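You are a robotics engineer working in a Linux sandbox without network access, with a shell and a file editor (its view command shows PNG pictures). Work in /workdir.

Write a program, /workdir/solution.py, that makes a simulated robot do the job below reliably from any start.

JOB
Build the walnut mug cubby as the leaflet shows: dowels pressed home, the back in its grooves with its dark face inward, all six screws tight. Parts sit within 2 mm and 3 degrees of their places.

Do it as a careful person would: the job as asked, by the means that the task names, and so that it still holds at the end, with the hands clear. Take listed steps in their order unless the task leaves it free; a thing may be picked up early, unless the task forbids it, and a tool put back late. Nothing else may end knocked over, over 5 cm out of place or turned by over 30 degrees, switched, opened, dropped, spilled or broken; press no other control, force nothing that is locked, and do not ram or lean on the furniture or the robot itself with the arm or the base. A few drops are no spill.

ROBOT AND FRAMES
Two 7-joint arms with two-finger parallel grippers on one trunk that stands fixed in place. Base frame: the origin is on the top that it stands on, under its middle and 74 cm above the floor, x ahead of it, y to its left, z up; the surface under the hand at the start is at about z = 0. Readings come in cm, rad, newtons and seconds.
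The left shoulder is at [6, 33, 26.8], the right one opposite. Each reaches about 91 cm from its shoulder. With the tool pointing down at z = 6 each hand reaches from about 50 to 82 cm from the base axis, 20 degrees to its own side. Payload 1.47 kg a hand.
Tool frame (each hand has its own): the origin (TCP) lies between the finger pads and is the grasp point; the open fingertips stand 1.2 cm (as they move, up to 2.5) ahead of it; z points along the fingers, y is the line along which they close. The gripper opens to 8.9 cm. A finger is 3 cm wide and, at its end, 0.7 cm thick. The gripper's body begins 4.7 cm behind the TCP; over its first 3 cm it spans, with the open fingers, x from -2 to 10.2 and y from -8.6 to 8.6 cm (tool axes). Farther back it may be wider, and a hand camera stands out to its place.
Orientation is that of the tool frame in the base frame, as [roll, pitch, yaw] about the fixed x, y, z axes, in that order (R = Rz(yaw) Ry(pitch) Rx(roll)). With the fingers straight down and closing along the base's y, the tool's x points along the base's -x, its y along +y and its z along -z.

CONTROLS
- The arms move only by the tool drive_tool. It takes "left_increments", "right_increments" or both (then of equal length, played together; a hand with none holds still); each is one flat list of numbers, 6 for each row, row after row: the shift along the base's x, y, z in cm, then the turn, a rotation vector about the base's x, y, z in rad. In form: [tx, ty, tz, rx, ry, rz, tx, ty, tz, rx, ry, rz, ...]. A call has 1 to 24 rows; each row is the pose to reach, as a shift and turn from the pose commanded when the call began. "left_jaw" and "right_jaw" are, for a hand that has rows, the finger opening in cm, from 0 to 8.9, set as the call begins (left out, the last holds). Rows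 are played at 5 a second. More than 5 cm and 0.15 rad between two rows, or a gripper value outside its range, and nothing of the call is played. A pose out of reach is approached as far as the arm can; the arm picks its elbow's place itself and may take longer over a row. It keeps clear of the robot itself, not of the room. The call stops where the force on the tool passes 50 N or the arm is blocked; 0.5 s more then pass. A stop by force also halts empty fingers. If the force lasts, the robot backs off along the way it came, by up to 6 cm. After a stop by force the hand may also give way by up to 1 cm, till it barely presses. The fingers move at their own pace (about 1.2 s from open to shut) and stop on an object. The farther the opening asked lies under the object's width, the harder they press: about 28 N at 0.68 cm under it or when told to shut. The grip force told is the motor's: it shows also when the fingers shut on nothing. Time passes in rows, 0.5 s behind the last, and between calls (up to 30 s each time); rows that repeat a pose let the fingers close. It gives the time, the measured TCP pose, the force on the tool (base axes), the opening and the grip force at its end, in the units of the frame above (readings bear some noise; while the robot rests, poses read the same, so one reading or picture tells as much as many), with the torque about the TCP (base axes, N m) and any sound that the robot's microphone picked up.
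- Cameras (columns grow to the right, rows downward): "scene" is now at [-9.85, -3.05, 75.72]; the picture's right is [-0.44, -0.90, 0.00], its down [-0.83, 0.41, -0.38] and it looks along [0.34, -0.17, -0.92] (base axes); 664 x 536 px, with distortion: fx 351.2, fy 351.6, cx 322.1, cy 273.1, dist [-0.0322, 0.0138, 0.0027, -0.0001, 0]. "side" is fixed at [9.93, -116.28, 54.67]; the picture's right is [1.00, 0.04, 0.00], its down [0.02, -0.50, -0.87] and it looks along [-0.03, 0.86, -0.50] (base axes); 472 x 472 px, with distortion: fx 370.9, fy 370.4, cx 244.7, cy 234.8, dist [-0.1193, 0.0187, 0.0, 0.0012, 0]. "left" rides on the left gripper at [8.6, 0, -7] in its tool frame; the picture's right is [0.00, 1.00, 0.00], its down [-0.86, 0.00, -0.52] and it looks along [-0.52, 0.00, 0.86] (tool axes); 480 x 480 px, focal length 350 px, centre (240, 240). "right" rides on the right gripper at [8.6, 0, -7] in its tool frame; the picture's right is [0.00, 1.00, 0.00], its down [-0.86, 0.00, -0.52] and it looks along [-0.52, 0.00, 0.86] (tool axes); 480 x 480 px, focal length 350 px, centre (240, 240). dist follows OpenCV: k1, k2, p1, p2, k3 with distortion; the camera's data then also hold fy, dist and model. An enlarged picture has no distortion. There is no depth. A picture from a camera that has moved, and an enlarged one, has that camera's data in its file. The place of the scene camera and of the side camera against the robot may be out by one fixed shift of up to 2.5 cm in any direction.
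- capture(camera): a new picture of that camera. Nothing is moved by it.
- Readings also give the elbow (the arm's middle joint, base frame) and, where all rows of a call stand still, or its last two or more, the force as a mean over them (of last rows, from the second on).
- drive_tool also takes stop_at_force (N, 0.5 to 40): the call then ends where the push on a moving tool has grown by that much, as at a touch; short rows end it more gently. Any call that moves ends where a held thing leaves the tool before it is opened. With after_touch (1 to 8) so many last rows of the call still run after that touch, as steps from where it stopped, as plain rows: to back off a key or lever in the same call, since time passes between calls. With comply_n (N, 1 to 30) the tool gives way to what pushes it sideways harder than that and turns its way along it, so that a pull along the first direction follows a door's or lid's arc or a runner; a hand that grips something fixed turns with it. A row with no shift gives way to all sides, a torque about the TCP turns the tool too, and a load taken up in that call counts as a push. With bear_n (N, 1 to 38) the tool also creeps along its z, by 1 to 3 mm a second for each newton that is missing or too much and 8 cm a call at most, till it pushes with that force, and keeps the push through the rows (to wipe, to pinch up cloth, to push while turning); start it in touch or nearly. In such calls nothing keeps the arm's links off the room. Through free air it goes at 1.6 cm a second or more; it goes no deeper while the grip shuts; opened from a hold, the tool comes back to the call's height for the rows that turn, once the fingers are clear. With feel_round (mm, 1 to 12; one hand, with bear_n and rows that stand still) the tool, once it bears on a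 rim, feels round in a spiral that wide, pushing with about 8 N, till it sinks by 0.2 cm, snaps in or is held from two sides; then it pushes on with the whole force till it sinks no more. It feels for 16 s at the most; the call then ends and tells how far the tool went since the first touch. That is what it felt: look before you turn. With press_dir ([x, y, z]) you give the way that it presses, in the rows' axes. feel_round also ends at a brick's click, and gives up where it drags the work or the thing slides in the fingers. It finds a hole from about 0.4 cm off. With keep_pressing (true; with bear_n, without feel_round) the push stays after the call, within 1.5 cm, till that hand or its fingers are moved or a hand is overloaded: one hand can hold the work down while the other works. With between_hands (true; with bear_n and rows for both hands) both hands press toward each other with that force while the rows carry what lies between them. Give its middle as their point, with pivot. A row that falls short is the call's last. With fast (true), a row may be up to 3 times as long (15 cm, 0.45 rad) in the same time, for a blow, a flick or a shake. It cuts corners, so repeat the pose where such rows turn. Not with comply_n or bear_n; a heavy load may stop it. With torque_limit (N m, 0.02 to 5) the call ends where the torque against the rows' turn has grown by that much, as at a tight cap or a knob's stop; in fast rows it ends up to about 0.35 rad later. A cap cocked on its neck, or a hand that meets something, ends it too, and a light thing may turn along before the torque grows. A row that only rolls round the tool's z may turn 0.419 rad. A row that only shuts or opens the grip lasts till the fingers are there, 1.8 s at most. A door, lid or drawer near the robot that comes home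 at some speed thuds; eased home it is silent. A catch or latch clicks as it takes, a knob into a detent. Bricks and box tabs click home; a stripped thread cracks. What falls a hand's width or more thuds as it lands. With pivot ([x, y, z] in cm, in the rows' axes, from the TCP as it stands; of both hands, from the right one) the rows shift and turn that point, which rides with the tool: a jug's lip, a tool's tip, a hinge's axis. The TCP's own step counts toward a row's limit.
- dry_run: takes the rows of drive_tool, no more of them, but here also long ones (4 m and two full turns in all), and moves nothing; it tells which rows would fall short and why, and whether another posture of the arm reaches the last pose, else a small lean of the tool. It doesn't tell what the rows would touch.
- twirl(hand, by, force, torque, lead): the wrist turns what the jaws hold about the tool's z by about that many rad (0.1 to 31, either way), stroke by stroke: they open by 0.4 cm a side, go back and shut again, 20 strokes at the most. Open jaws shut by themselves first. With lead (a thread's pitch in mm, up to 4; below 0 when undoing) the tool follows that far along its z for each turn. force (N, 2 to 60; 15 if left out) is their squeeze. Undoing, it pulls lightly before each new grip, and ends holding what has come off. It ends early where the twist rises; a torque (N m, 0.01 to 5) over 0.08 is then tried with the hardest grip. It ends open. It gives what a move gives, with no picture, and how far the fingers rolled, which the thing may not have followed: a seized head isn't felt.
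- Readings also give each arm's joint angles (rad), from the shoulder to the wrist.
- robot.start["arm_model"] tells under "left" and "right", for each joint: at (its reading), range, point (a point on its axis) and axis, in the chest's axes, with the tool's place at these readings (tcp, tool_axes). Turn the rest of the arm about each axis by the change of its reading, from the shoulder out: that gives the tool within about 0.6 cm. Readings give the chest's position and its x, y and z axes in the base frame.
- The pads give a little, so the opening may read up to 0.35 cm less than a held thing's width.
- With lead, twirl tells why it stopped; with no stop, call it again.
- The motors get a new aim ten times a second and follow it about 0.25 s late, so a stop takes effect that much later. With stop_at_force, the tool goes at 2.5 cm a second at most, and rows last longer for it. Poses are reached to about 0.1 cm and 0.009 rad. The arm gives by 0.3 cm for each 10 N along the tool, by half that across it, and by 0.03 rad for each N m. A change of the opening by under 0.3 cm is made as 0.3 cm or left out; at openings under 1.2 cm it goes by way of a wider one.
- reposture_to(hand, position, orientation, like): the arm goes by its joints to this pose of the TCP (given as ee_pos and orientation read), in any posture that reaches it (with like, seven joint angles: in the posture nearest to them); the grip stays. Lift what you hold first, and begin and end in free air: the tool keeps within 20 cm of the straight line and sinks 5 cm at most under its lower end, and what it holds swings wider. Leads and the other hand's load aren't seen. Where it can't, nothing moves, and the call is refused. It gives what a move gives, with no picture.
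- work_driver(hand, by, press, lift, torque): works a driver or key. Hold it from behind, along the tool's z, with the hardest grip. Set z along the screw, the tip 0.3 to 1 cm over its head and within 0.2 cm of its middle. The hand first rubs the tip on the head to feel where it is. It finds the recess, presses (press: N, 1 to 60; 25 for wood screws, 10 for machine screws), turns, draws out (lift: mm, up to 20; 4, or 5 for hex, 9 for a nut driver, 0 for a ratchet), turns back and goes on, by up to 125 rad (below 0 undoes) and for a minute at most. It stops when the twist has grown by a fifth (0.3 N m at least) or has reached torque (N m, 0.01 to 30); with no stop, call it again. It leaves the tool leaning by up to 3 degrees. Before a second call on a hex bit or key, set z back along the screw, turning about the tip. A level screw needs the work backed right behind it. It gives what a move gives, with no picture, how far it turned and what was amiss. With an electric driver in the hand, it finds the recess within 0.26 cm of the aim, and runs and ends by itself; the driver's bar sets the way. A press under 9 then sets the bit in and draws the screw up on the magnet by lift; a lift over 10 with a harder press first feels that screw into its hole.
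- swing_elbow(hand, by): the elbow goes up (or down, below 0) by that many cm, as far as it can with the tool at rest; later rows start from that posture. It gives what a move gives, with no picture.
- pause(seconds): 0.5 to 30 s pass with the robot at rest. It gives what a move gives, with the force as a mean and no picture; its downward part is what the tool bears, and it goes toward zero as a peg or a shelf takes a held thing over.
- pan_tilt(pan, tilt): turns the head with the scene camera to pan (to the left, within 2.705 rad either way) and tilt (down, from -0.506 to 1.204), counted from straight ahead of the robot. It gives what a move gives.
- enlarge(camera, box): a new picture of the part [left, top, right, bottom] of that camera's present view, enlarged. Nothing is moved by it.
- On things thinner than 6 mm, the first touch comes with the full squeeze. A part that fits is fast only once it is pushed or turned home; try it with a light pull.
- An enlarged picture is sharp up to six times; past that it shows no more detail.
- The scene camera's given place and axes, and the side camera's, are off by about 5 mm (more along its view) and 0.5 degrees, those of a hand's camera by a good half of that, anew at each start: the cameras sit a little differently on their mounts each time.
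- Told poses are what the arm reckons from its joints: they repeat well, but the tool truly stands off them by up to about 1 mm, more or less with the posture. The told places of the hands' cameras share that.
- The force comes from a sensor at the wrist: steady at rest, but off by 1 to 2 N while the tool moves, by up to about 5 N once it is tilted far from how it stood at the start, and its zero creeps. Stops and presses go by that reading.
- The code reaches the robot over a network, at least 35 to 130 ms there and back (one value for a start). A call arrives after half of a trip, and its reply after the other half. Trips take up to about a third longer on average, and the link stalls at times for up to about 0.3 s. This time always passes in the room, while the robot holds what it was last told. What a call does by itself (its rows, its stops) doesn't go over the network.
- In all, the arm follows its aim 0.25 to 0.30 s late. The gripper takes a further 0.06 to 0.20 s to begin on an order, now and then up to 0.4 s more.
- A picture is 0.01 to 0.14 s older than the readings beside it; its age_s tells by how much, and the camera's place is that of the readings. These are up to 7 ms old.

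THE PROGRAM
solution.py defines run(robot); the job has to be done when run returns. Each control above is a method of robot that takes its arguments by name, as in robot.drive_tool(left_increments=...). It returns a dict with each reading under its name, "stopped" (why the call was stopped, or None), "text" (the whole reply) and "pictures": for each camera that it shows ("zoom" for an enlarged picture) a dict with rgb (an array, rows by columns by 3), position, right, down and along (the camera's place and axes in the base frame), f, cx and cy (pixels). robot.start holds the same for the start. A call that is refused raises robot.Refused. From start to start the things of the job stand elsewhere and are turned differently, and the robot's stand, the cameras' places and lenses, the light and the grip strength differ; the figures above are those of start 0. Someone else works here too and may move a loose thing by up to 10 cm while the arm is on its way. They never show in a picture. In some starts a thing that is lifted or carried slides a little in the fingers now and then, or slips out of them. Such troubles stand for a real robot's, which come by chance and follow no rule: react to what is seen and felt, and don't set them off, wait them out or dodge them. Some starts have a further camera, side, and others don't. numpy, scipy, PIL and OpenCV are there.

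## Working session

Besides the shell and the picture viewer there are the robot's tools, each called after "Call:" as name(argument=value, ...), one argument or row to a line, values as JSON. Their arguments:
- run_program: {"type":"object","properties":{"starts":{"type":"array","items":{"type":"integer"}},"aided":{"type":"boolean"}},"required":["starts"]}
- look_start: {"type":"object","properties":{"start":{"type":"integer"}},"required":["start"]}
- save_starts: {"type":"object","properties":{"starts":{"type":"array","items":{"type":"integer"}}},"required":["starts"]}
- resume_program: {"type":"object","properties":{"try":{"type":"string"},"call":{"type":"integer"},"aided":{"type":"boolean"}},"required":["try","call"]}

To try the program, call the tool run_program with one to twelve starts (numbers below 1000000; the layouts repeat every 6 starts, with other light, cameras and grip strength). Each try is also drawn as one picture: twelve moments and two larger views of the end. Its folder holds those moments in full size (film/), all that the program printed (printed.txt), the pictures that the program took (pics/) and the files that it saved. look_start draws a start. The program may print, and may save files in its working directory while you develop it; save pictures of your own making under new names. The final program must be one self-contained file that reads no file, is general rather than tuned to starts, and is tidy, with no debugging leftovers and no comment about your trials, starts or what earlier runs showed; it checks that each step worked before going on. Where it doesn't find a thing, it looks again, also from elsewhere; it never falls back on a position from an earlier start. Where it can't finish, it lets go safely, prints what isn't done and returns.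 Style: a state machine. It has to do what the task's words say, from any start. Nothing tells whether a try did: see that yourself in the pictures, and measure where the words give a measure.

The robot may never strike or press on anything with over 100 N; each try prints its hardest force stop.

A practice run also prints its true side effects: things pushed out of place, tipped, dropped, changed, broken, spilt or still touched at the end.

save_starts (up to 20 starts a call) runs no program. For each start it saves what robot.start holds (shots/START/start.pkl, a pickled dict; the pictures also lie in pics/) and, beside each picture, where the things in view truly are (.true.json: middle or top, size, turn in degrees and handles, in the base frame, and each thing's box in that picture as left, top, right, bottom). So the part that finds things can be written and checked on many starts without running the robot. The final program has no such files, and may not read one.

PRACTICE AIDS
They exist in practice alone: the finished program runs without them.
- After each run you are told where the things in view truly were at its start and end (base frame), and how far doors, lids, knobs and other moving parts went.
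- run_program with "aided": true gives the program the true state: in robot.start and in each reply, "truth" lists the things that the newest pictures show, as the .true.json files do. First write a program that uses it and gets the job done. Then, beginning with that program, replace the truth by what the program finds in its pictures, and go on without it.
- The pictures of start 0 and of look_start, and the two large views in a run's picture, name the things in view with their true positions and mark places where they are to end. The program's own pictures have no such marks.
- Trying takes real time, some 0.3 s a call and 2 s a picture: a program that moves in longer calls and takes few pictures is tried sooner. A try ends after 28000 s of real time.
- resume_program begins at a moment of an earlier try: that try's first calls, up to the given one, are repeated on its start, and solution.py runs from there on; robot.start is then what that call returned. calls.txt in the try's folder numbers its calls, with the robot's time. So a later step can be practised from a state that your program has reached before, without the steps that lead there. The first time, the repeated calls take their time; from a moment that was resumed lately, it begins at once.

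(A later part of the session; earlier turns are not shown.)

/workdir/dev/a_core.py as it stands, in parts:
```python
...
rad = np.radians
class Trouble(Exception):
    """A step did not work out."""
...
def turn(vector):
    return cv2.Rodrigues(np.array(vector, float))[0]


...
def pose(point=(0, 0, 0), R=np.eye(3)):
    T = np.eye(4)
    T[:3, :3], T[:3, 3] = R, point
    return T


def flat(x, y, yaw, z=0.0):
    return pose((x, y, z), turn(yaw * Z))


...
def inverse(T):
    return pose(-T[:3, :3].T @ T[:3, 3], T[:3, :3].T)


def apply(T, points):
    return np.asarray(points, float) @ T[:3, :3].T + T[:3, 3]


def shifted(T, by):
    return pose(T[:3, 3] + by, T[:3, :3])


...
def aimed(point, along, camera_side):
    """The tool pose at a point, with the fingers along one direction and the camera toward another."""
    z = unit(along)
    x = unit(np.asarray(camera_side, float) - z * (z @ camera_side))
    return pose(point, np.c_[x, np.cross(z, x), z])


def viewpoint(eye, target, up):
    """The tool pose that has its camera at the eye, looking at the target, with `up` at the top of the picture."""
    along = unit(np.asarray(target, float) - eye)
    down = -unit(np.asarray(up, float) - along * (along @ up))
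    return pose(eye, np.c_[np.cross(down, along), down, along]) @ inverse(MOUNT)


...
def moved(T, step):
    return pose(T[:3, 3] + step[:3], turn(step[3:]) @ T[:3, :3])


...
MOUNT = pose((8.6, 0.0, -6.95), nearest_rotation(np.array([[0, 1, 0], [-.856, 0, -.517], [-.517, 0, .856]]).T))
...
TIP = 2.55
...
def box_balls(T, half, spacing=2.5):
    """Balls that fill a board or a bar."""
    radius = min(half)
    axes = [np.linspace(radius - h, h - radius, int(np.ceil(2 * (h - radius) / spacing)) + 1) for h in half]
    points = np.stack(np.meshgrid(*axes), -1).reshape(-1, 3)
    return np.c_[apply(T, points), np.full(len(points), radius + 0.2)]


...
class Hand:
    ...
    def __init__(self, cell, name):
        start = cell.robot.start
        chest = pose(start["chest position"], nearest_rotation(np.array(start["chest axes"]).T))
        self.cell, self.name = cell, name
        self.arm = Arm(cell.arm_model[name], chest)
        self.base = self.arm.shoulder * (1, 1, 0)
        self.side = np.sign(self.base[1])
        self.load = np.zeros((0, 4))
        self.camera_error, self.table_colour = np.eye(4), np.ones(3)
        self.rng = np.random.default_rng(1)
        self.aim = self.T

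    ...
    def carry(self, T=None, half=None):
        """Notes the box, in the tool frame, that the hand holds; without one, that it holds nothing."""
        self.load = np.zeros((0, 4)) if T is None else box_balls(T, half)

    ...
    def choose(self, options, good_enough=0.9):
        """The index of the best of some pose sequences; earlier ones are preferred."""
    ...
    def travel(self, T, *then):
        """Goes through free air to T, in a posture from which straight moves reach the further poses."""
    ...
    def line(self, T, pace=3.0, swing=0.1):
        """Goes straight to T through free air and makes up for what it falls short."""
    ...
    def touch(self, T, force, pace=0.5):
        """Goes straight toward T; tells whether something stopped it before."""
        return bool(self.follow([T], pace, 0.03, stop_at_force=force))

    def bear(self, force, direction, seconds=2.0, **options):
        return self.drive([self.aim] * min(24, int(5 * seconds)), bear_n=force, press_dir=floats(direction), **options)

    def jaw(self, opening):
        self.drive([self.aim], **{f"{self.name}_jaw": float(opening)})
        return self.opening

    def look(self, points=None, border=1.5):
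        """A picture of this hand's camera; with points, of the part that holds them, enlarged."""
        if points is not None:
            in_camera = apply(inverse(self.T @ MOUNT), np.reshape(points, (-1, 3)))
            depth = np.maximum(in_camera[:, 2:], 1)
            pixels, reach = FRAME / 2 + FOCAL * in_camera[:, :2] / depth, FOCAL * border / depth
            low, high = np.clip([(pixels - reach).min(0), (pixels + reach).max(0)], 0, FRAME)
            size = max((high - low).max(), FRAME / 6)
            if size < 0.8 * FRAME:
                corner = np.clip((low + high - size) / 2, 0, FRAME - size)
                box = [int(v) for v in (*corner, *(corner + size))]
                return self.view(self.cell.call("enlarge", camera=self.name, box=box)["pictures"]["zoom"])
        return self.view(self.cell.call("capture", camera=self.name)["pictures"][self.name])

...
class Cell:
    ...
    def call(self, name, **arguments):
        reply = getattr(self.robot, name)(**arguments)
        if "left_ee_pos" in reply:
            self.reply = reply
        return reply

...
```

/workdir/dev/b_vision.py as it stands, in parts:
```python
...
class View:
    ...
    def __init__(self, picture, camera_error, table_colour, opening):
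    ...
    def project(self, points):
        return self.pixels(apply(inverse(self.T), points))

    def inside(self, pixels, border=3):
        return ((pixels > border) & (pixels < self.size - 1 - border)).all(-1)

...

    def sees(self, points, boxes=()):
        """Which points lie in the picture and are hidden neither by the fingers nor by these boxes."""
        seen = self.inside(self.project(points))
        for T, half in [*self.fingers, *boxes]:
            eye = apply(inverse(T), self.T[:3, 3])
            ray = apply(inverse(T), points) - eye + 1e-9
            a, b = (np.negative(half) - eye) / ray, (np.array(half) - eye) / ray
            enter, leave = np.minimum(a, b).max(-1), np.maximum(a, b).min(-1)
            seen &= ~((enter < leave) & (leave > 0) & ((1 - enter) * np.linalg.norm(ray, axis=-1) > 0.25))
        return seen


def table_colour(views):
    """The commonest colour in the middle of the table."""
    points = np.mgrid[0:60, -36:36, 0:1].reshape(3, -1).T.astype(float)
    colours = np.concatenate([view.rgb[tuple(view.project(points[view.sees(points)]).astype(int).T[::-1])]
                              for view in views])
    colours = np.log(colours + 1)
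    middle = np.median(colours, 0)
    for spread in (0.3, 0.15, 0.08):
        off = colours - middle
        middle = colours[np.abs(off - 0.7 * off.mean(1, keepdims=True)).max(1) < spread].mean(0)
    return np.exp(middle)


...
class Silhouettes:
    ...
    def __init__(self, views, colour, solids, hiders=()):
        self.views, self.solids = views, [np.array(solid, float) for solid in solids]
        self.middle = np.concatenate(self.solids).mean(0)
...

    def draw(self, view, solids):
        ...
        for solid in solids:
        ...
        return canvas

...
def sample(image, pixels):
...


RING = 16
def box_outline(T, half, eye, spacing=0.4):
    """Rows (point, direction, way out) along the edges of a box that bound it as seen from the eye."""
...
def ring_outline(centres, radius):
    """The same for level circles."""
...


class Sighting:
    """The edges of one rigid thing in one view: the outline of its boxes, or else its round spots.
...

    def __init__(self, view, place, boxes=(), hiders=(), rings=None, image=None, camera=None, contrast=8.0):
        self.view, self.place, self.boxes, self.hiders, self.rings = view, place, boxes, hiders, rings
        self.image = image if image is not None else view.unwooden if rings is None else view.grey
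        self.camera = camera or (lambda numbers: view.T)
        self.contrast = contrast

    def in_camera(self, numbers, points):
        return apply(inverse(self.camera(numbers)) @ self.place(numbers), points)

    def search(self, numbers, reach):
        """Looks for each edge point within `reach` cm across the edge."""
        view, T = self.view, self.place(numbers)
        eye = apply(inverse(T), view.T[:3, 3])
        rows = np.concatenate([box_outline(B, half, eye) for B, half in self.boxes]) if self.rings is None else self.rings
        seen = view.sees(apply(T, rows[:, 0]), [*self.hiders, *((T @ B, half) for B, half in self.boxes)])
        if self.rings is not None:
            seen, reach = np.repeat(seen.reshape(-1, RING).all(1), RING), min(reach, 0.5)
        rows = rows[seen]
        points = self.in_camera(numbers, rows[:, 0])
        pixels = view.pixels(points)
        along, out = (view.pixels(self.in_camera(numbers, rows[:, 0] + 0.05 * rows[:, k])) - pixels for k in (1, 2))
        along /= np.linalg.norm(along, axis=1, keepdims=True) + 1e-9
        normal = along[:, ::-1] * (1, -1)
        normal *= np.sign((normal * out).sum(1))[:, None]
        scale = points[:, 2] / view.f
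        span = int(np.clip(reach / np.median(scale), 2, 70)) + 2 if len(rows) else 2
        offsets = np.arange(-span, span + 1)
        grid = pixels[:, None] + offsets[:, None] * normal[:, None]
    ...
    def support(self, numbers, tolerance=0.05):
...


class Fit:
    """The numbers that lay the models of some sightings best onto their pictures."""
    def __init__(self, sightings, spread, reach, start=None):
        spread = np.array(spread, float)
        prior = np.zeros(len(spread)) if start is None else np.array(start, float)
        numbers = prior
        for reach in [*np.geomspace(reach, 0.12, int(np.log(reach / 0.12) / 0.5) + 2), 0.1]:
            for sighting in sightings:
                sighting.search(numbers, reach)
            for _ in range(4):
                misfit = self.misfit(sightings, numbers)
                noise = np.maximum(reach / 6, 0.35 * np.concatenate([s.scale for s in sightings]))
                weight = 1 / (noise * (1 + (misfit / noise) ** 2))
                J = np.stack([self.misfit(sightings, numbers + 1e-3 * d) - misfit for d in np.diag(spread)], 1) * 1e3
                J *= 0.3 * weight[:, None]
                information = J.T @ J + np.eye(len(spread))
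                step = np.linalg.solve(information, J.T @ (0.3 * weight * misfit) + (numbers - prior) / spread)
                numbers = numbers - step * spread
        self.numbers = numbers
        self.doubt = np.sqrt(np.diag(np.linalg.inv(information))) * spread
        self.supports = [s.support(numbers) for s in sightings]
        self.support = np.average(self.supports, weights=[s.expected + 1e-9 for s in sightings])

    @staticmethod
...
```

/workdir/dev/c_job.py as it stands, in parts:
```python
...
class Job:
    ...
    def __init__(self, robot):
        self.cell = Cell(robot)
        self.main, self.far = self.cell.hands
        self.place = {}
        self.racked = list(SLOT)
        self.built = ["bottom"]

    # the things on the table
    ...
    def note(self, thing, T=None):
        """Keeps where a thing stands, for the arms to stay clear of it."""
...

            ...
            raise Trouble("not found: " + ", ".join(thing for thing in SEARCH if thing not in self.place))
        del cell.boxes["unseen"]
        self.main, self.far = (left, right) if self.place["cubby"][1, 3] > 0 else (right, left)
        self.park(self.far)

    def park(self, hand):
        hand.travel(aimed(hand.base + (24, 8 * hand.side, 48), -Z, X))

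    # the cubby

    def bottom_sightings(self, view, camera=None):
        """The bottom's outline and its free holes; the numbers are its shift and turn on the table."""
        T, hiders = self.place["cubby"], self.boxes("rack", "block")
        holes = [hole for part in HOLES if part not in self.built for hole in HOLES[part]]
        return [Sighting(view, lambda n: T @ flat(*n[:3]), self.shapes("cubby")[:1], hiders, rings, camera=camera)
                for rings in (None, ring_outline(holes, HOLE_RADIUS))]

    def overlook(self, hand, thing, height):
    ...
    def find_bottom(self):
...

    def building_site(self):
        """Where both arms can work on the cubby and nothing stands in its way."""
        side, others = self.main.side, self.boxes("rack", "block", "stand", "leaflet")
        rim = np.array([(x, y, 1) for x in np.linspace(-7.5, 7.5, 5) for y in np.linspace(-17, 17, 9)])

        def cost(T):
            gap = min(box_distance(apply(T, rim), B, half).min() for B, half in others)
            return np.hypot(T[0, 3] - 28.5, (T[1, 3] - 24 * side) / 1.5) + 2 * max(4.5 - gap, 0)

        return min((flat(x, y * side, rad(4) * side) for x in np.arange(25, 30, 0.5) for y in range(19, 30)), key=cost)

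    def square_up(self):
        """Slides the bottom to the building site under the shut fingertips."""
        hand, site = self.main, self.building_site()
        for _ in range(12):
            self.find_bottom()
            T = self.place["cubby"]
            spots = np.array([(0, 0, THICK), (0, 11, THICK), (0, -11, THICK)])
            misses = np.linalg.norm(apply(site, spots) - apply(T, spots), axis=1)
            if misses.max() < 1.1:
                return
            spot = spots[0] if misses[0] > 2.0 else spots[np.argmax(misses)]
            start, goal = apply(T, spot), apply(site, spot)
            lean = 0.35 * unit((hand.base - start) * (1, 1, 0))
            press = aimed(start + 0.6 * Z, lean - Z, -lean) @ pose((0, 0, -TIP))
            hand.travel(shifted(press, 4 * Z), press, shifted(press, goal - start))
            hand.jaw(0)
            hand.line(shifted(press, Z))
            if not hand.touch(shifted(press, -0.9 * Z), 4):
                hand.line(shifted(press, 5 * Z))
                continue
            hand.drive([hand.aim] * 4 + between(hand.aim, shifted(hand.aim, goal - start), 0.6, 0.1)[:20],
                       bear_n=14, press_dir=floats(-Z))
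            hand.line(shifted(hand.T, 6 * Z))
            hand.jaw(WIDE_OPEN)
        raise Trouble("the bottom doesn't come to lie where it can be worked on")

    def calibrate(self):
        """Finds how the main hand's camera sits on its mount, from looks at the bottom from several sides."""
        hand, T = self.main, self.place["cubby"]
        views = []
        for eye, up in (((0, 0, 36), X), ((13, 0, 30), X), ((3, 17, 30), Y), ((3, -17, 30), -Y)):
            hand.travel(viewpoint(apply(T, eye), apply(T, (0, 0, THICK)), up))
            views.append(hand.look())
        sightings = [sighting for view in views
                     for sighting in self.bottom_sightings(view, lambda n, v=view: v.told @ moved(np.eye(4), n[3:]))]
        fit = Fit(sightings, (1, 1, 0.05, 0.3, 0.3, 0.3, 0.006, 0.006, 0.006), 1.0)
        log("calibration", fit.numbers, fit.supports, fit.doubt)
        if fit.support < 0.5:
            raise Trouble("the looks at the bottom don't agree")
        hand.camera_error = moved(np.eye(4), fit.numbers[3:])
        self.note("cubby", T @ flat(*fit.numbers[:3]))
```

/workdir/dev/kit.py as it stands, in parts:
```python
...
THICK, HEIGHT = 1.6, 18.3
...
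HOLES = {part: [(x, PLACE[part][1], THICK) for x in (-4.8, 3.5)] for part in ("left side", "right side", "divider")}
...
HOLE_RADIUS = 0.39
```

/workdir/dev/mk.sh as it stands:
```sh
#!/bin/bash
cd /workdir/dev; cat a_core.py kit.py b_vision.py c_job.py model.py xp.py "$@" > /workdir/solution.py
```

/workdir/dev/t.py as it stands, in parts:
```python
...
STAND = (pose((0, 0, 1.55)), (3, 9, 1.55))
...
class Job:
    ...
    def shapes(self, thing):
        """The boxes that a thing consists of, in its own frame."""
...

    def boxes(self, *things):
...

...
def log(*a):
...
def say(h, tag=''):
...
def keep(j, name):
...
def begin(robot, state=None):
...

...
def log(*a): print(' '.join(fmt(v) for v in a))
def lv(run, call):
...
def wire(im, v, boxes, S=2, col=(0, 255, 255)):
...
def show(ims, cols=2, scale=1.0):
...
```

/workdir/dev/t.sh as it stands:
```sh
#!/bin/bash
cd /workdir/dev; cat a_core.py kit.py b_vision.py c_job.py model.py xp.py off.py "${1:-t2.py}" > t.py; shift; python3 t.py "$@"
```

View /workdir/pics/m.png

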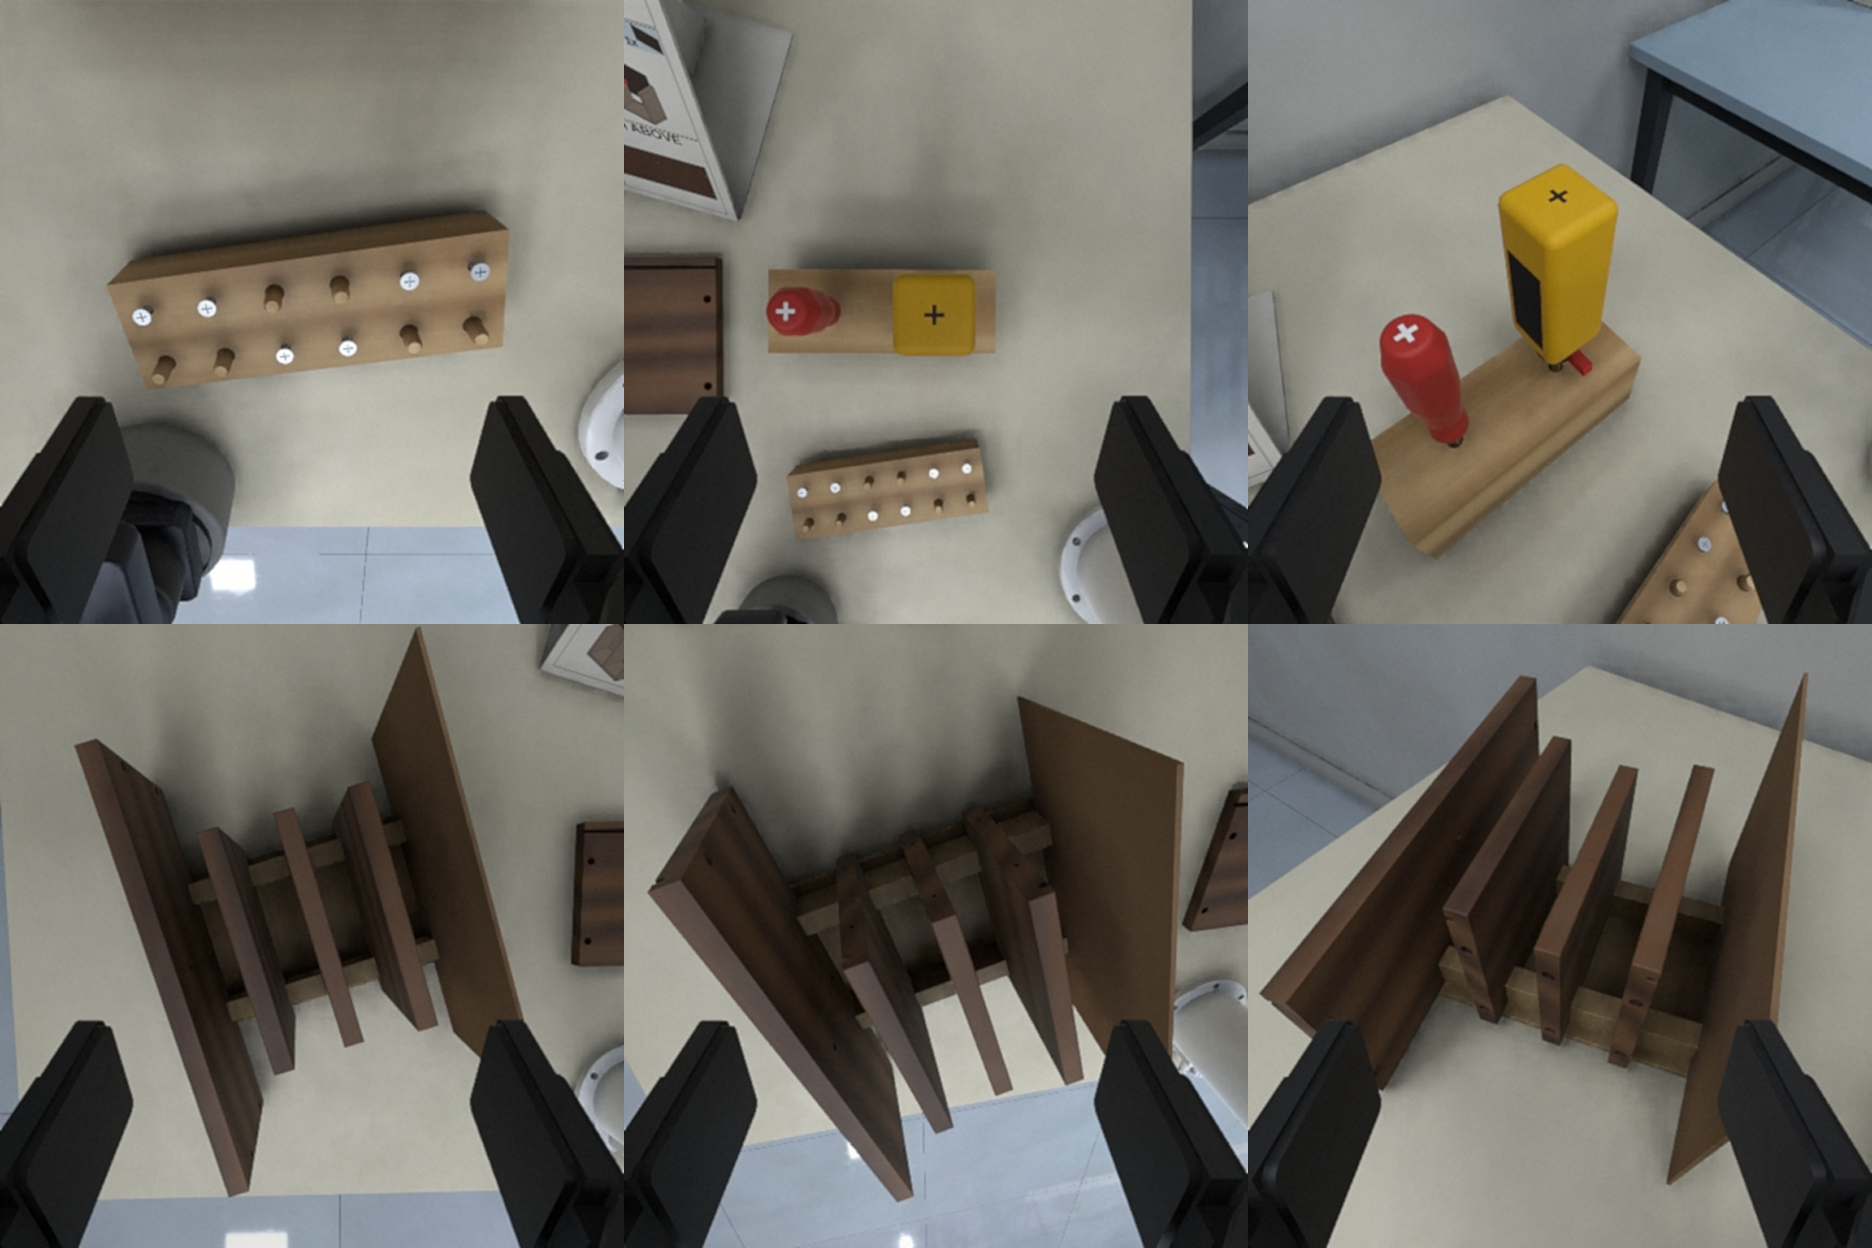

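```bash
cd /workdir/dev; python3 - <<'E'
import re
s=open('b_vision.py').read()
old=s[s.index('    def sees(self'):s.index('def table_colour')]
new='''    def meets(self, points, boxes):
        """How far before each point, in cm, the line of sight through it first meets one of the boxes."""
        before = np.full(len(points), -np.inf)
        for T, half in boxes:
            eye = apply(inverse(T), self.T[:3, 3])
            ray = apply(inverse(T), points) - eye + 1e-9
            a, b = (np.negative(half) - eye) / ray, (np.array(half) - eye) / ray
            enter, leave = np.minimum(a, b).max(-1), np.maximum(a, b).min(-1)
            hit = (enter < leave) & (leave > 0)
            before = np.maximum(before, np.where(hit, (1 - enter) * np.linalg.norm(ray, axis=-1), -np.inf))
        return before

    def sees(self, points, boxes=()):
        """Which points lie in the picture and are hidden neither by the fingers nor by these boxes."""
        return self.inside(self.project(points)) & (self.meets(points, [*self.fingers, *boxes]) < 0.25)


'''
s=s.replace(old,new)
old=s[s.index('    def __init__(self, view, place, boxes=()'):s.index('        points = self.in_camera(numbers, rows[:, 0])')]
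new='''    def __init__(self, view, place, boxes=(), hiders=(), rings=None, image=None, camera=None, contrast=8.0):
        self.view, self.place, self.boxes, self.hiders, self.rings = view, place, boxes, hiders, rings
        self.image = image if image is not None else view.unwooden if rings is None else view.grey
        self.camera = camera or (lambda numbers: view.T)
        self.contrast = contrast

    def in_camera(self, numbers, points):
        return apply(inverse(self.camera(numbers)) @ self.place(numbers), points)

    def visible(self, T):
        """The edge rows that are in sight; of an outline, those that have no other box right beside them."""
        view, solids = self.view, [*self.hiders, *((T @ B, half) for B, half in self.boxes)]
        if self.rings is not None:
            seen = view.sees(apply(T, self.rings[:, 0]), solids)
            return self.rings[np.repeat(seen.reshape(-1, RING).all(1), RING)]
        eye = apply(inverse(T), view.T[:3, 3])
        rows = np.concatenate([box_outline(B, half, eye) for B, half in self.boxes])
        out = np.cross(rows[:, 1], rows[:, 0] - eye)
        out *= (np.sign((out * rows[:, 2]).sum(1)) / np.linalg.norm(out, axis=1))[:, None]
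        free = [np.isinf(view.meets(apply(T, rows[:, 0] + gap * out), solids)) for gap in (0.04, 0.3)]
        return rows[view.sees(apply(T, rows[:, 0]), solids) & free[0] & free[1]]

    def search(self, numbers, reach):
        """Looks for each edge point within `reach` cm across the edge."""
        view, rows = self.view, self.visible(self.place(numbers))
        reach = reach if self.rings is None else min(reach, 0.5)
'''
s=s.replace(old,new)
open('b_vision.py','w').write(s)
s=open('a_core.py').read()
s=s.replace('''        if points is not None:
            in_camera = apply(inverse(self.T @ MOUNT)''','''        self.cell.call("pause", seconds=0.5)
        if points is not None:
            in_camera = apply(inverse(self.T @ MOUNT)''')
open('a_core.py','w').write(s)
E
cat > t2.py <<'E'
ims=[]
for c in (72,74):
    v,j=lv('016_start5',c); T=j.place['stand']
    pins=np.array([(x,y,4.05) for x in (-1.5,1.5) for y in (7.5,4.5,1.5,-1.5,-4.5,-7.5)])
    ss=[Sighting(v,lambda n:T@flat(*n),[STAND],j.boxes('block'))]
    f=Fit(ss,(.5,.5,.05),1.0); print(T@flat(*f.numbers),f.supports,f.doubt); T=T@flat(*f.numbers)
    print(sample(v.red,v.project(apply(T,pins))).round(2), sample(v.yellow,v.project(apply(T,pins))).round(2))
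    sc=pins[sample(v.red,v.project(apply(T,pins)))<.1]
    ss=[Sighting(v,lambda n:T@flat(*n),[STAND],j.boxes('block')),Sighting(v,lambda n:T@flat(*n[:3],n[3]),[STAND],rings=ring_outline(sc,.4),image=-v.unwooden)]
    ss[0].place=lambda n:T@flat(*n[:3])
    f=Fit(ss,(.5,.5,.05,.2),.3); log(T@flat(*f.numbers[:3]),f.numbers,f.supports,f.doubt)
    ims+=draw(ss,f.numbers)
for c in (81,83):
    v,j=lv('016_start5',c); T=j.place['rack']
    ss=[Sighting(v,lambda n:T@flat(*n),j.shapes('rack'),j.boxes('cubby'))]
    f=Fit(ss,(.5,.5,.05),1.0); log(T@flat(*f.numbers),f.supports,f.doubt)
    ims+=[wire(draw(ss,f.numbers)[0],v,[(T@flat(*f.numbers)@B,h) for B,h in j.shapes('rack')],col=(0,90,160))]
show(ims,2,1)
E
./t.sh t2.py
```

```text
[[  0.989  -0.147   0.     14.202]
 [  0.147   0.989   0.    -10.05 ]
 [  0.      0.      1.      0.   ]
 [  0.      0.      0.      1.   ]] [np.float64(0.9923076923076923)] [0.01  0.015 0.002]
[ 0.18  0.15 -0.02 -0.04  0.13  0.15 -0.04 -0.04  0.15  0.13 -0.05 -0.06] [ 0.23  0.19 -0.07 -0.08  0.16  0.19 -0.09 -0.09  0.19  0.18 -0.11 -0.12]
(14.21 -10.05 0.00 | 8.46) [ 0.003  0.    -0.    -0.212] [0.992 0.75 ] [0.01  0.011 0.002 0.032]
[[  0.989  -0.148   0.     14.079]
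 [  0.148   0.989   0.    -10.135]
 [  0.      0.      1.      0.   ]
 [  0.      0.      0.      1.   ]] [np.float64(1.0)] [0.017 0.028 0.003]
[ 0.15  0.13 -0.01 -0.01  0.11  0.12 -0.03 -0.03  0.14  0.14  0.   -0.02] [ 0.18  0.17 -0.06 -0.05  0.13  0.13 -0.09 -0.08  0.18  0.19 -0.05 -0.06]
(14.09 -10.13 0.00 | 8.55) [ 0.012  0.008  0.    -0.301] [1. 1.] [0.017 0.021 0.003 0.068]
(25.46 68.79 0.00 | 16.60) [0.414] [0.025 0.013 0.001]
(25.65 68.73 0.00 | 16.37) [0.361] [0.015 0.012 0.001]
```

View /workdir/pics/m.png

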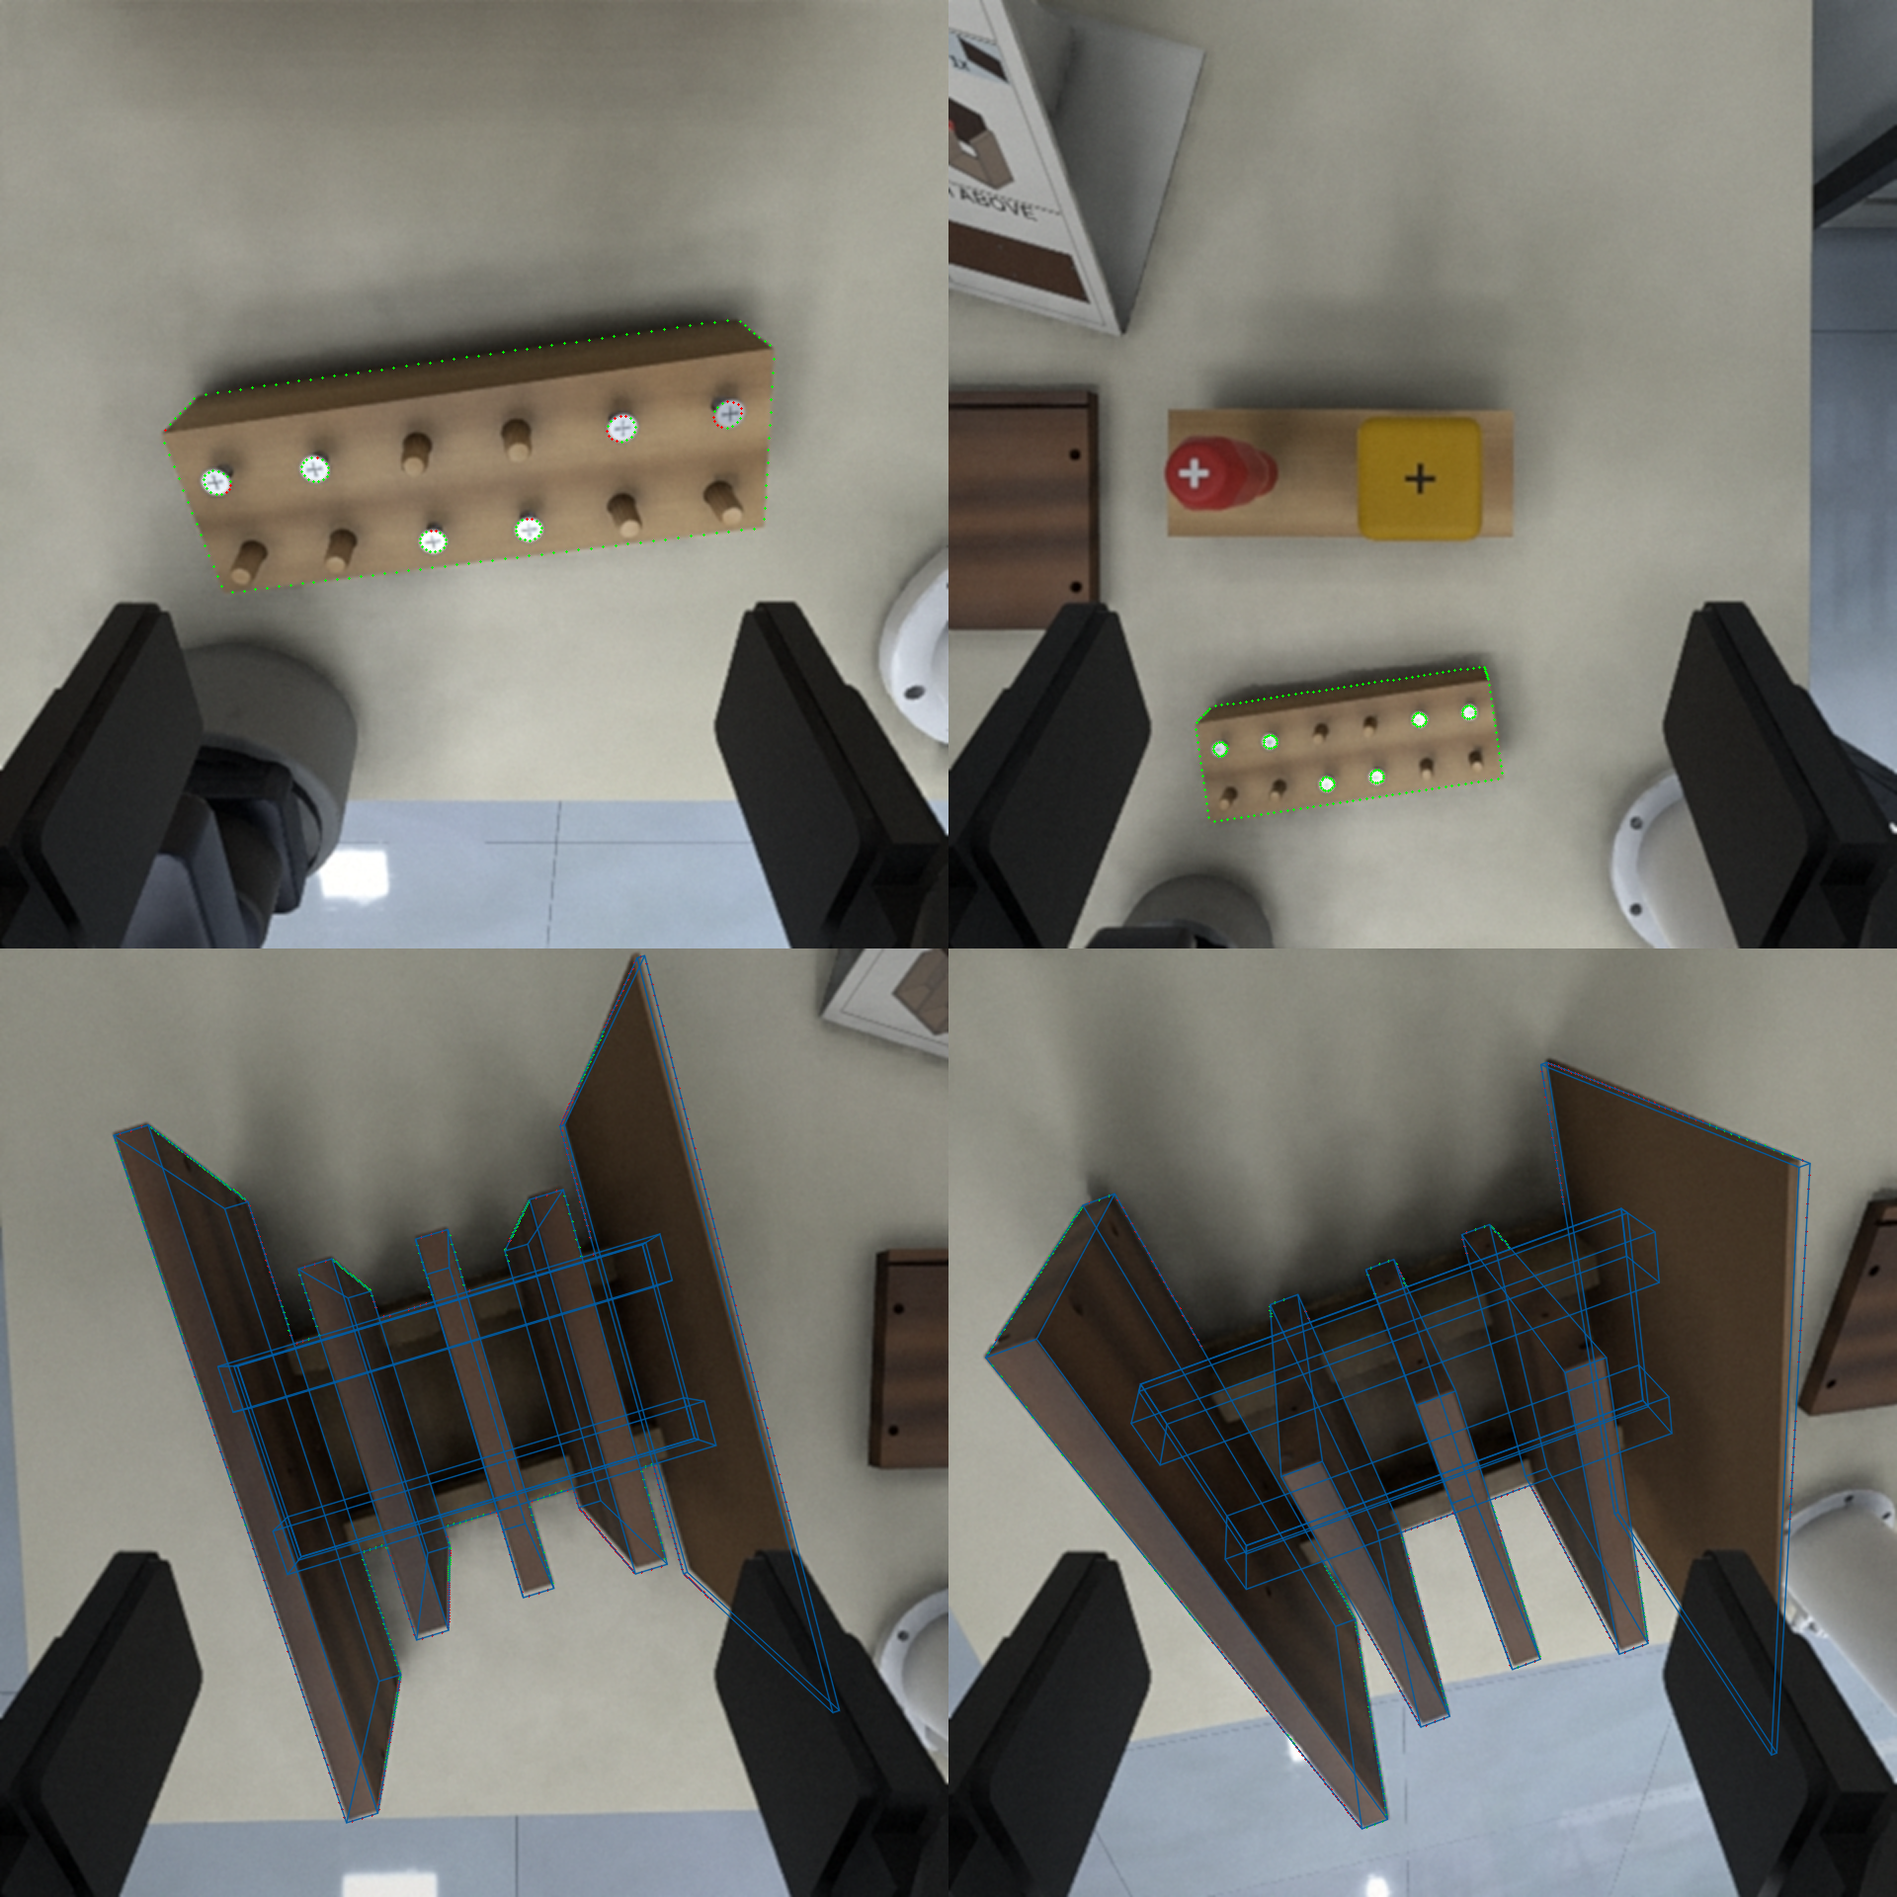

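```bash
cd /workdir/dev; python3 - <<'E'
s=open('c_job.py').read()
old=s[s.index('    # the cubby\n'):s.index('    def building_site')]
new='''    def sightings(self, thing, view, camera=None):
        """A thing's outline, and the cubby's free holes; the numbers are its shift and turn on the table."""
        T = self.place[thing]
        hiders = self.boxes(*(other for other in self.place if other not in (thing, "leaflet"))) + self.loads()
        holes = [hole for part in HOLES for hole in HOLES[part] if hole not in self.filled] if thing == "cubby" else []
        return [Sighting(view, lambda n: T @ flat(*n[:3]), self.shapes(thing), hiders, rings, camera=camera)
                for rings in [None] + [ring_outline(holes, HOLE_RADIUS)] * bool(holes)]

    def loads(self):
        return [(hand.T @ hand.held[0], hand.held[1]) for hand in self.cell.hands if hand.held]

    def track(self, thing, view, reach=1.0):
        """Makes a thing's place exact; tells whether it stands about where it stood."""
        fit = Fit(self.sightings(thing, view), (0.5, 0.5, 0.03), reach)
        share = fit.share(0.25 if thing == "rack" else 0.1)
        log("track", thing, fit.numbers * (1, 1, 57.3), "share", share, fit.supports, "doubt", fit.doubt)
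        if share < 0.6 or fit.doubt[:2].max() > 0.12:
            return False
        self.note(thing, self.place[thing] @ flat(*fit.numbers))
        return True

    def find(self, thing):
        """Looks for a thing from high above, from several places if need be."""
        hand, middle = self.main, self.place[thing][:3, 3]
        for offset in ((0, 0), (8, 8), (8, -8)):
            eye = np.r_[np.array([max(middle[0], 26), middle[1]]) + offset, 52]
            hand.travel(viewpoint(eye, middle, X))
            view = hand.look()
            if self.track(thing, view) or (self.search(thing, [view], middle) and self.track(thing, view)):
                return view
        raise Trouble(f"the {thing} is not to be seen")

    def approach(self, hand, thing, options, above):
        """Takes the hand over the best of some poses in a thing's frame, looks, and gives that pose's index."""
        for _ in range(4):
            targets = [self.place[thing] @ option for option in options]
            best = hand.choose([[shifted(T, above * Z), T] for T in targets])
            hand.travel(shifted(targets[best], above * Z), targets[best])
            if not self.track(thing, hand.look()):
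                self.find(thing)
            elif np.linalg.norm((self.place[thing] @ options[best] - targets[best])[:3, 3]) < 1.2:
                return best
        raise Trouble(f"the {thing} doesn't keep its place")

    # the bottom

'''
s=s.replace(old,new)
s=s.replace("self.find_bottom()",'self.find("cubby")')
s=s.replace('''        self.built = ["bottom"]
''','''        self.built, self.filled = ["bottom"], []
        self.dowels, self.screws = [], []
''')
old=s[s.index('        sightings = [sighting for view in views'):]
new='''
        def camera(k):
            return lambda n: shifted(views[k].told @ moved(np.eye(4), n[3:9]), n[9 + 3 * k:12 + 3 * k])

        sightings = [sighting for k, view in enumerate(views) for sighting in self.sightings("cubby", view, camera(k))]
        fit = Fit(sightings, (1, 1, 0.05, *[0.3] * 3, *[0.006] * 3, *[0.04] * 3 * len(views)), 1.0)
        log("calibration", fit.numbers, fit.supports, fit.doubt)
        if fit.support < 0.5:
            raise Trouble("the looks at the bottom don't agree")
        hand.camera_error = moved(np.eye(4), fit.numbers[3:9])
        self.note("cubby", T @ flat(*fit.numbers[:3]))

    # the dowels

    def sort_pins(self):
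        """Tells the screws in the stand from the dowels by their colour."""
        view = self.find("stand")
        heads = apply(self.place["stand"], [(*pin, SCREW_HEAD) for pin in PINS])
        view = self.main.look(heads)
        redness = sample(view.red, view.project(heads))
        order = np.argsort(redness)
        log("pins", redness)
        if redness[order[6]] - redness[order[5]] < 0.04:
            raise Trouble("the screws can't be told from the dowels")
        self.screws, self.dowels = [PINS[k] for k in order[:6]], [PINS[k] for k in order[6:]]

    def outward(self, thing, point, count):
        """Headings in a thing's frame, those first that point away from the main arm's base."""
        away = np.array(point[:2]) - apply(inverse(self.place[thing]), self.main.base)[:2]
        return sorted(np.arange(count) * 2 * np.pi / count, key=lambda h: -away @ (np.cos(h), np.sin(h)))

    def fetch_dowel(self):
        hand = self.main
        pin = min(self.dowels, key=lambda pin: np.linalg.norm(apply(self.place["stand"], (*pin, 0)) - hand.base))
        grips = [flat(*pin, heading, DOWEL_TOP) @ DOWEL_GRIP for heading in self.outward("stand", pin, 4)]
        hand.jaw(2.0)
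        grip = grips[self.approach(hand, "stand", grips, 7)]
        grip = self.place["stand"] @ grip
        hand.line(shifted(grip, 1.6 * Z))
        hand.touch(grip, 5)
        say(hand, "at dowel")
        if hand.T[2, 3] > grip[2, 3] + 0.35:
            hand.line(shifted(grip, 5 * Z))
            raise Trouble("the fingers don't get down beside the dowel")
        hand.jaw(0)
        self.dowel_top = inverse(hand.T) @ grip @ inverse(DOWEL_GRIP)
        hand.line(shifted(hand.aim, 5 * Z), 1.0)
        say(hand, "lifted")
        if not 0.5 < hand.opening < 1.0:
            raise Trouble("the dowel didn't come along")
        self.dowels.remove(pin)

    def set_dowel(self, hole):
        hand, grip = self.main, inverse(self.dowel_top)
        rims = [flat(*hole[:2], heading, THICK + DOWEL) @ grip for heading in self.outward("cubby", hole, 12)]
        rim = rims[self.approach(hand, "cubby", rims, 4)]
        rim = self.place["cubby"] @ rim
        hand.line(shifted(rim, 0.5 * Z))
        hand.touch(shifted(rim, -0.9 * Z), 4, 0.15)
        say(hand, "touch"); log("sunk", rim[:3, 3] - hand.T[:3, 3])
        if hand.T[2, 3] > rim[2, 3] - 0.3:
            hand.bear(10, -Z, feel_round=4)
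            say(hand, "felt"); log("sunk", rim[:3, 3] - hand.T[:3, 3])
        if hand.T[2, 3] > rim[2, 3] - 0.3:
            raise Trouble("the dowel doesn't find its hole")
        hand.touch(shifted(hand.aim, -1.0 * Z), 11, 0.1)
        say(hand, "pushed"); log("sunk", rim[:3, 3] - hand.T[:3, 3])
        self.dowel_at = hand.T @ self.dowel_top
        hand.jaw(2.0)
        hand.line(shifted(hand.aim, 2.5 * Z))
        self.filled.append(hole)

    def press_dowel(self, hole):
        hand = self.main
        home = pose((*self.dowel_at[:2, 3], DOWEL_HOME), hand.aim[:3, :3]) @ pose((0, 0, -TIP))
        hand.line(shifted(home, 1.6 * Z))
        hand.jaw(0)
        hand.touch(shifted(home, -0.3 * Z), 3, 0.2)
        say(hand, "on top"); log("above home", hand.T[2, 3] - home[2, 3])
        for _ in range(2):
            hand.touch(shifted(home, -1.6 * Z), 30, 0.1)
            say(hand, "pressed"); log("above home", hand.T[2, 3] - home[2, 3])
            hand.line(shifted(home, 0.8 * Z))
            hand.touch(shifted(home, -0.6 * Z), 3, 0.1)
            say(hand, "on top"); log("above home", hand.T[2, 3] - home[2, 3])
        hand.line(shifted(home, 4 * Z))
'''
s=s.replace(old,new)
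open('c_job.py','w').write(s)
s=open('b_vision.py').read()
s=s.replace('''        self.supports = [s.support(numbers) for s in sightings]
        self.support = np.average(self.supports, weights=[s.expected + 1e-9 for s in sightings])
''','''        self.sightings = sightings
        self.supports = [s.support(numbers) for s in sightings]
        self.support = np.average(self.supports, weights=[s.expected + 1e-9 for s in sightings])

    def share(self, tolerance):
        """The share of the edge points in sight that lie within this distance of the model."""
        for sighting in self.sightings:
            sighting.search(self.numbers, 2 * tolerance)
        close = sum(s.support(self.numbers, tolerance) * s.expected for s in self.sightings)
        return close / max(sum(s.expected for s in self.sightings), 20)
''')
open('b_vision.py','w').write(s)
s=open('a_core.py').read()
s=s.replace('''        self.load = np.zeros((0, 4))
        self.camera_error''','''        self.held, self.load = None, np.zeros((0, 4))
        self.camera_error''')
s=s.replace('''        self.load = np.zeros((0, 4)) if T is None else box_balls(T, half)''','''        self.held, self.load = (None, np.zeros((0, 4))) if T is None else ((T, half), box_balls(T, half))''')
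open('a_core.py','w').write(s)
E
cat >> kit.py <<'E'
PINS = [(x, y) for x in (-1.5, 1.5) for y in (-7.5, -4.5, -1.5, 1.5, 4.5, 7.5)]
SCREW_HEAD, DOWEL_TOP = 3.95, 4.5
DOWEL, DOWEL_HOME = 3.0, 3.5

# The tool's pose from a dowel's top: it leans, so that the arm also reaches the holes near its own base.
DOWEL_GRIP = aimed((0, 0, -1.0), turn(rad(15) * Y) @ -Z, X) @ pose((-0.6, 0, -TIP))
E
cat > e14.py <<'E'
def run(robot):
    j = begin(robot, '016_start5/state_ready.pkl'); c = j.cell; h = j.main
    j.calibrate(); j.sort_pins()
    for hole in HOLES['left side']:
        j.fetch_dowel(); j.set_dowel(hole); j.press_dowel(hole)
    keep(j, 'dowels')
E
./mk.sh e14.py
```

```text
(no output)
```

Call:
resume_program(
  try="016_start5",
  call=68,
)

```text
start 5: the program ran to its end; ended at 255 s after 84 calls; force stops 0; side effects: none; picture: runs/018_start5/film.png
truly, at the start (base frame, cm): cubby bottom middle [21.4, 25.7, 0.8], turned -96.0 degrees; cubby side middle [24.2, 73.5, 8.3], turned 17.0 degrees; cubby side middle [27.4, 63.0, 8.3], turned 17.0 degrees; cubby divider middle [25.8, 68.2, 7.7], turned 17.0 degrees; cubby back middle [28.9, 57.9, 10.5], turned 17.0 degrees; cubby top middle [22.5, 79.3, 8.3], turned 17.0 degrees; wooden dowel middle [11.6, -2.9, 3.0], turned -82.0 degrees; wooden dowel middle [12.0, -5.9, 3.0], turned -82.0 degrees; wooden dowel middle [13.3, -14.8, 3.0], turned -82.0 degrees; wooden dowel middle [13.8, -17.8, 3.0], turned -82.0 degrees; wooden dowel middle [15.4, -8.4, 3.0], turned -82.0 degrees; wooden dowel middle [15.9, -11.4, 3.0], turned -82.0 degrees; cross screwdriver middle [31.0, -5.9, 10.1], turned -90.0 degrees; electric cross screwdriver middle [30.9, -14.3, 15.9], turned -90.0 degrees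; way bar (green end pushed in: it drives in; red: o middle [30.4, -14.3, 10.8], slid to 0.5 (shut -0.5, open 0.5); board holder middle [25.6, 68.7, 2.0], turned -73.0 degrees
truly, at the end (base frame, cm): cubby bottom middle [28.5, 23.5, 0.8], turned -90.0 degrees; cubby side middle [24.2, 73.5, 8.3], turned 17.0 degrees; cubby side middle [27.4, 63.0, 8.3], turned 17.0 degrees; cubby divider middle [25.8, 68.2, 7.7], turned 17.0 degrees; cubby back middle [28.9, 57.9, 10.5], turned 17.0 degrees; cubby top middle [22.5, 79.3, 8.3], turned 17.0 degrees; wooden dowel middle [23.5, 39.6, 2.0], turned -58.0 degrees; wooden dowel middle [31.8, 39.7, 2.0], turned 0.0 degrees; wood screw middle [12.4, -8.8, 2.3], turned -82.0 degrees; wood screw middle [12.9, -11.8, 2.3], turned -82.0 degrees; wooden dowel middle [13.3, -14.8, 3.0], turned -82.0 degrees; wooden dowel middle [13.8, -17.8, 3.0], turned -82.0 degrees; wood screw middle [14.5, -2.5, 2.3], turned -82.0 degrees; wood screw middle [15.0, -5.5, 2.3], turned -82.0 degrees; wooden dowel middle [15.4, -8.4, 3.0], turned -82.0 degrees; wooden dowel middle [15.8, -11.4, 3.0], turned -82.0 degrees
truly, parts that move: way bar (green end pushed in: it drives in; red: o slides from -5 (shut) to 5 (open) mm: 5 at the start, 5 to 5 on the way, 5 at the end; electric cross screwdriver shaft turns from 0 (shut) to 360 (open) degrees: -0 at the start, -0 to -0 on the way, -0 at the end
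```

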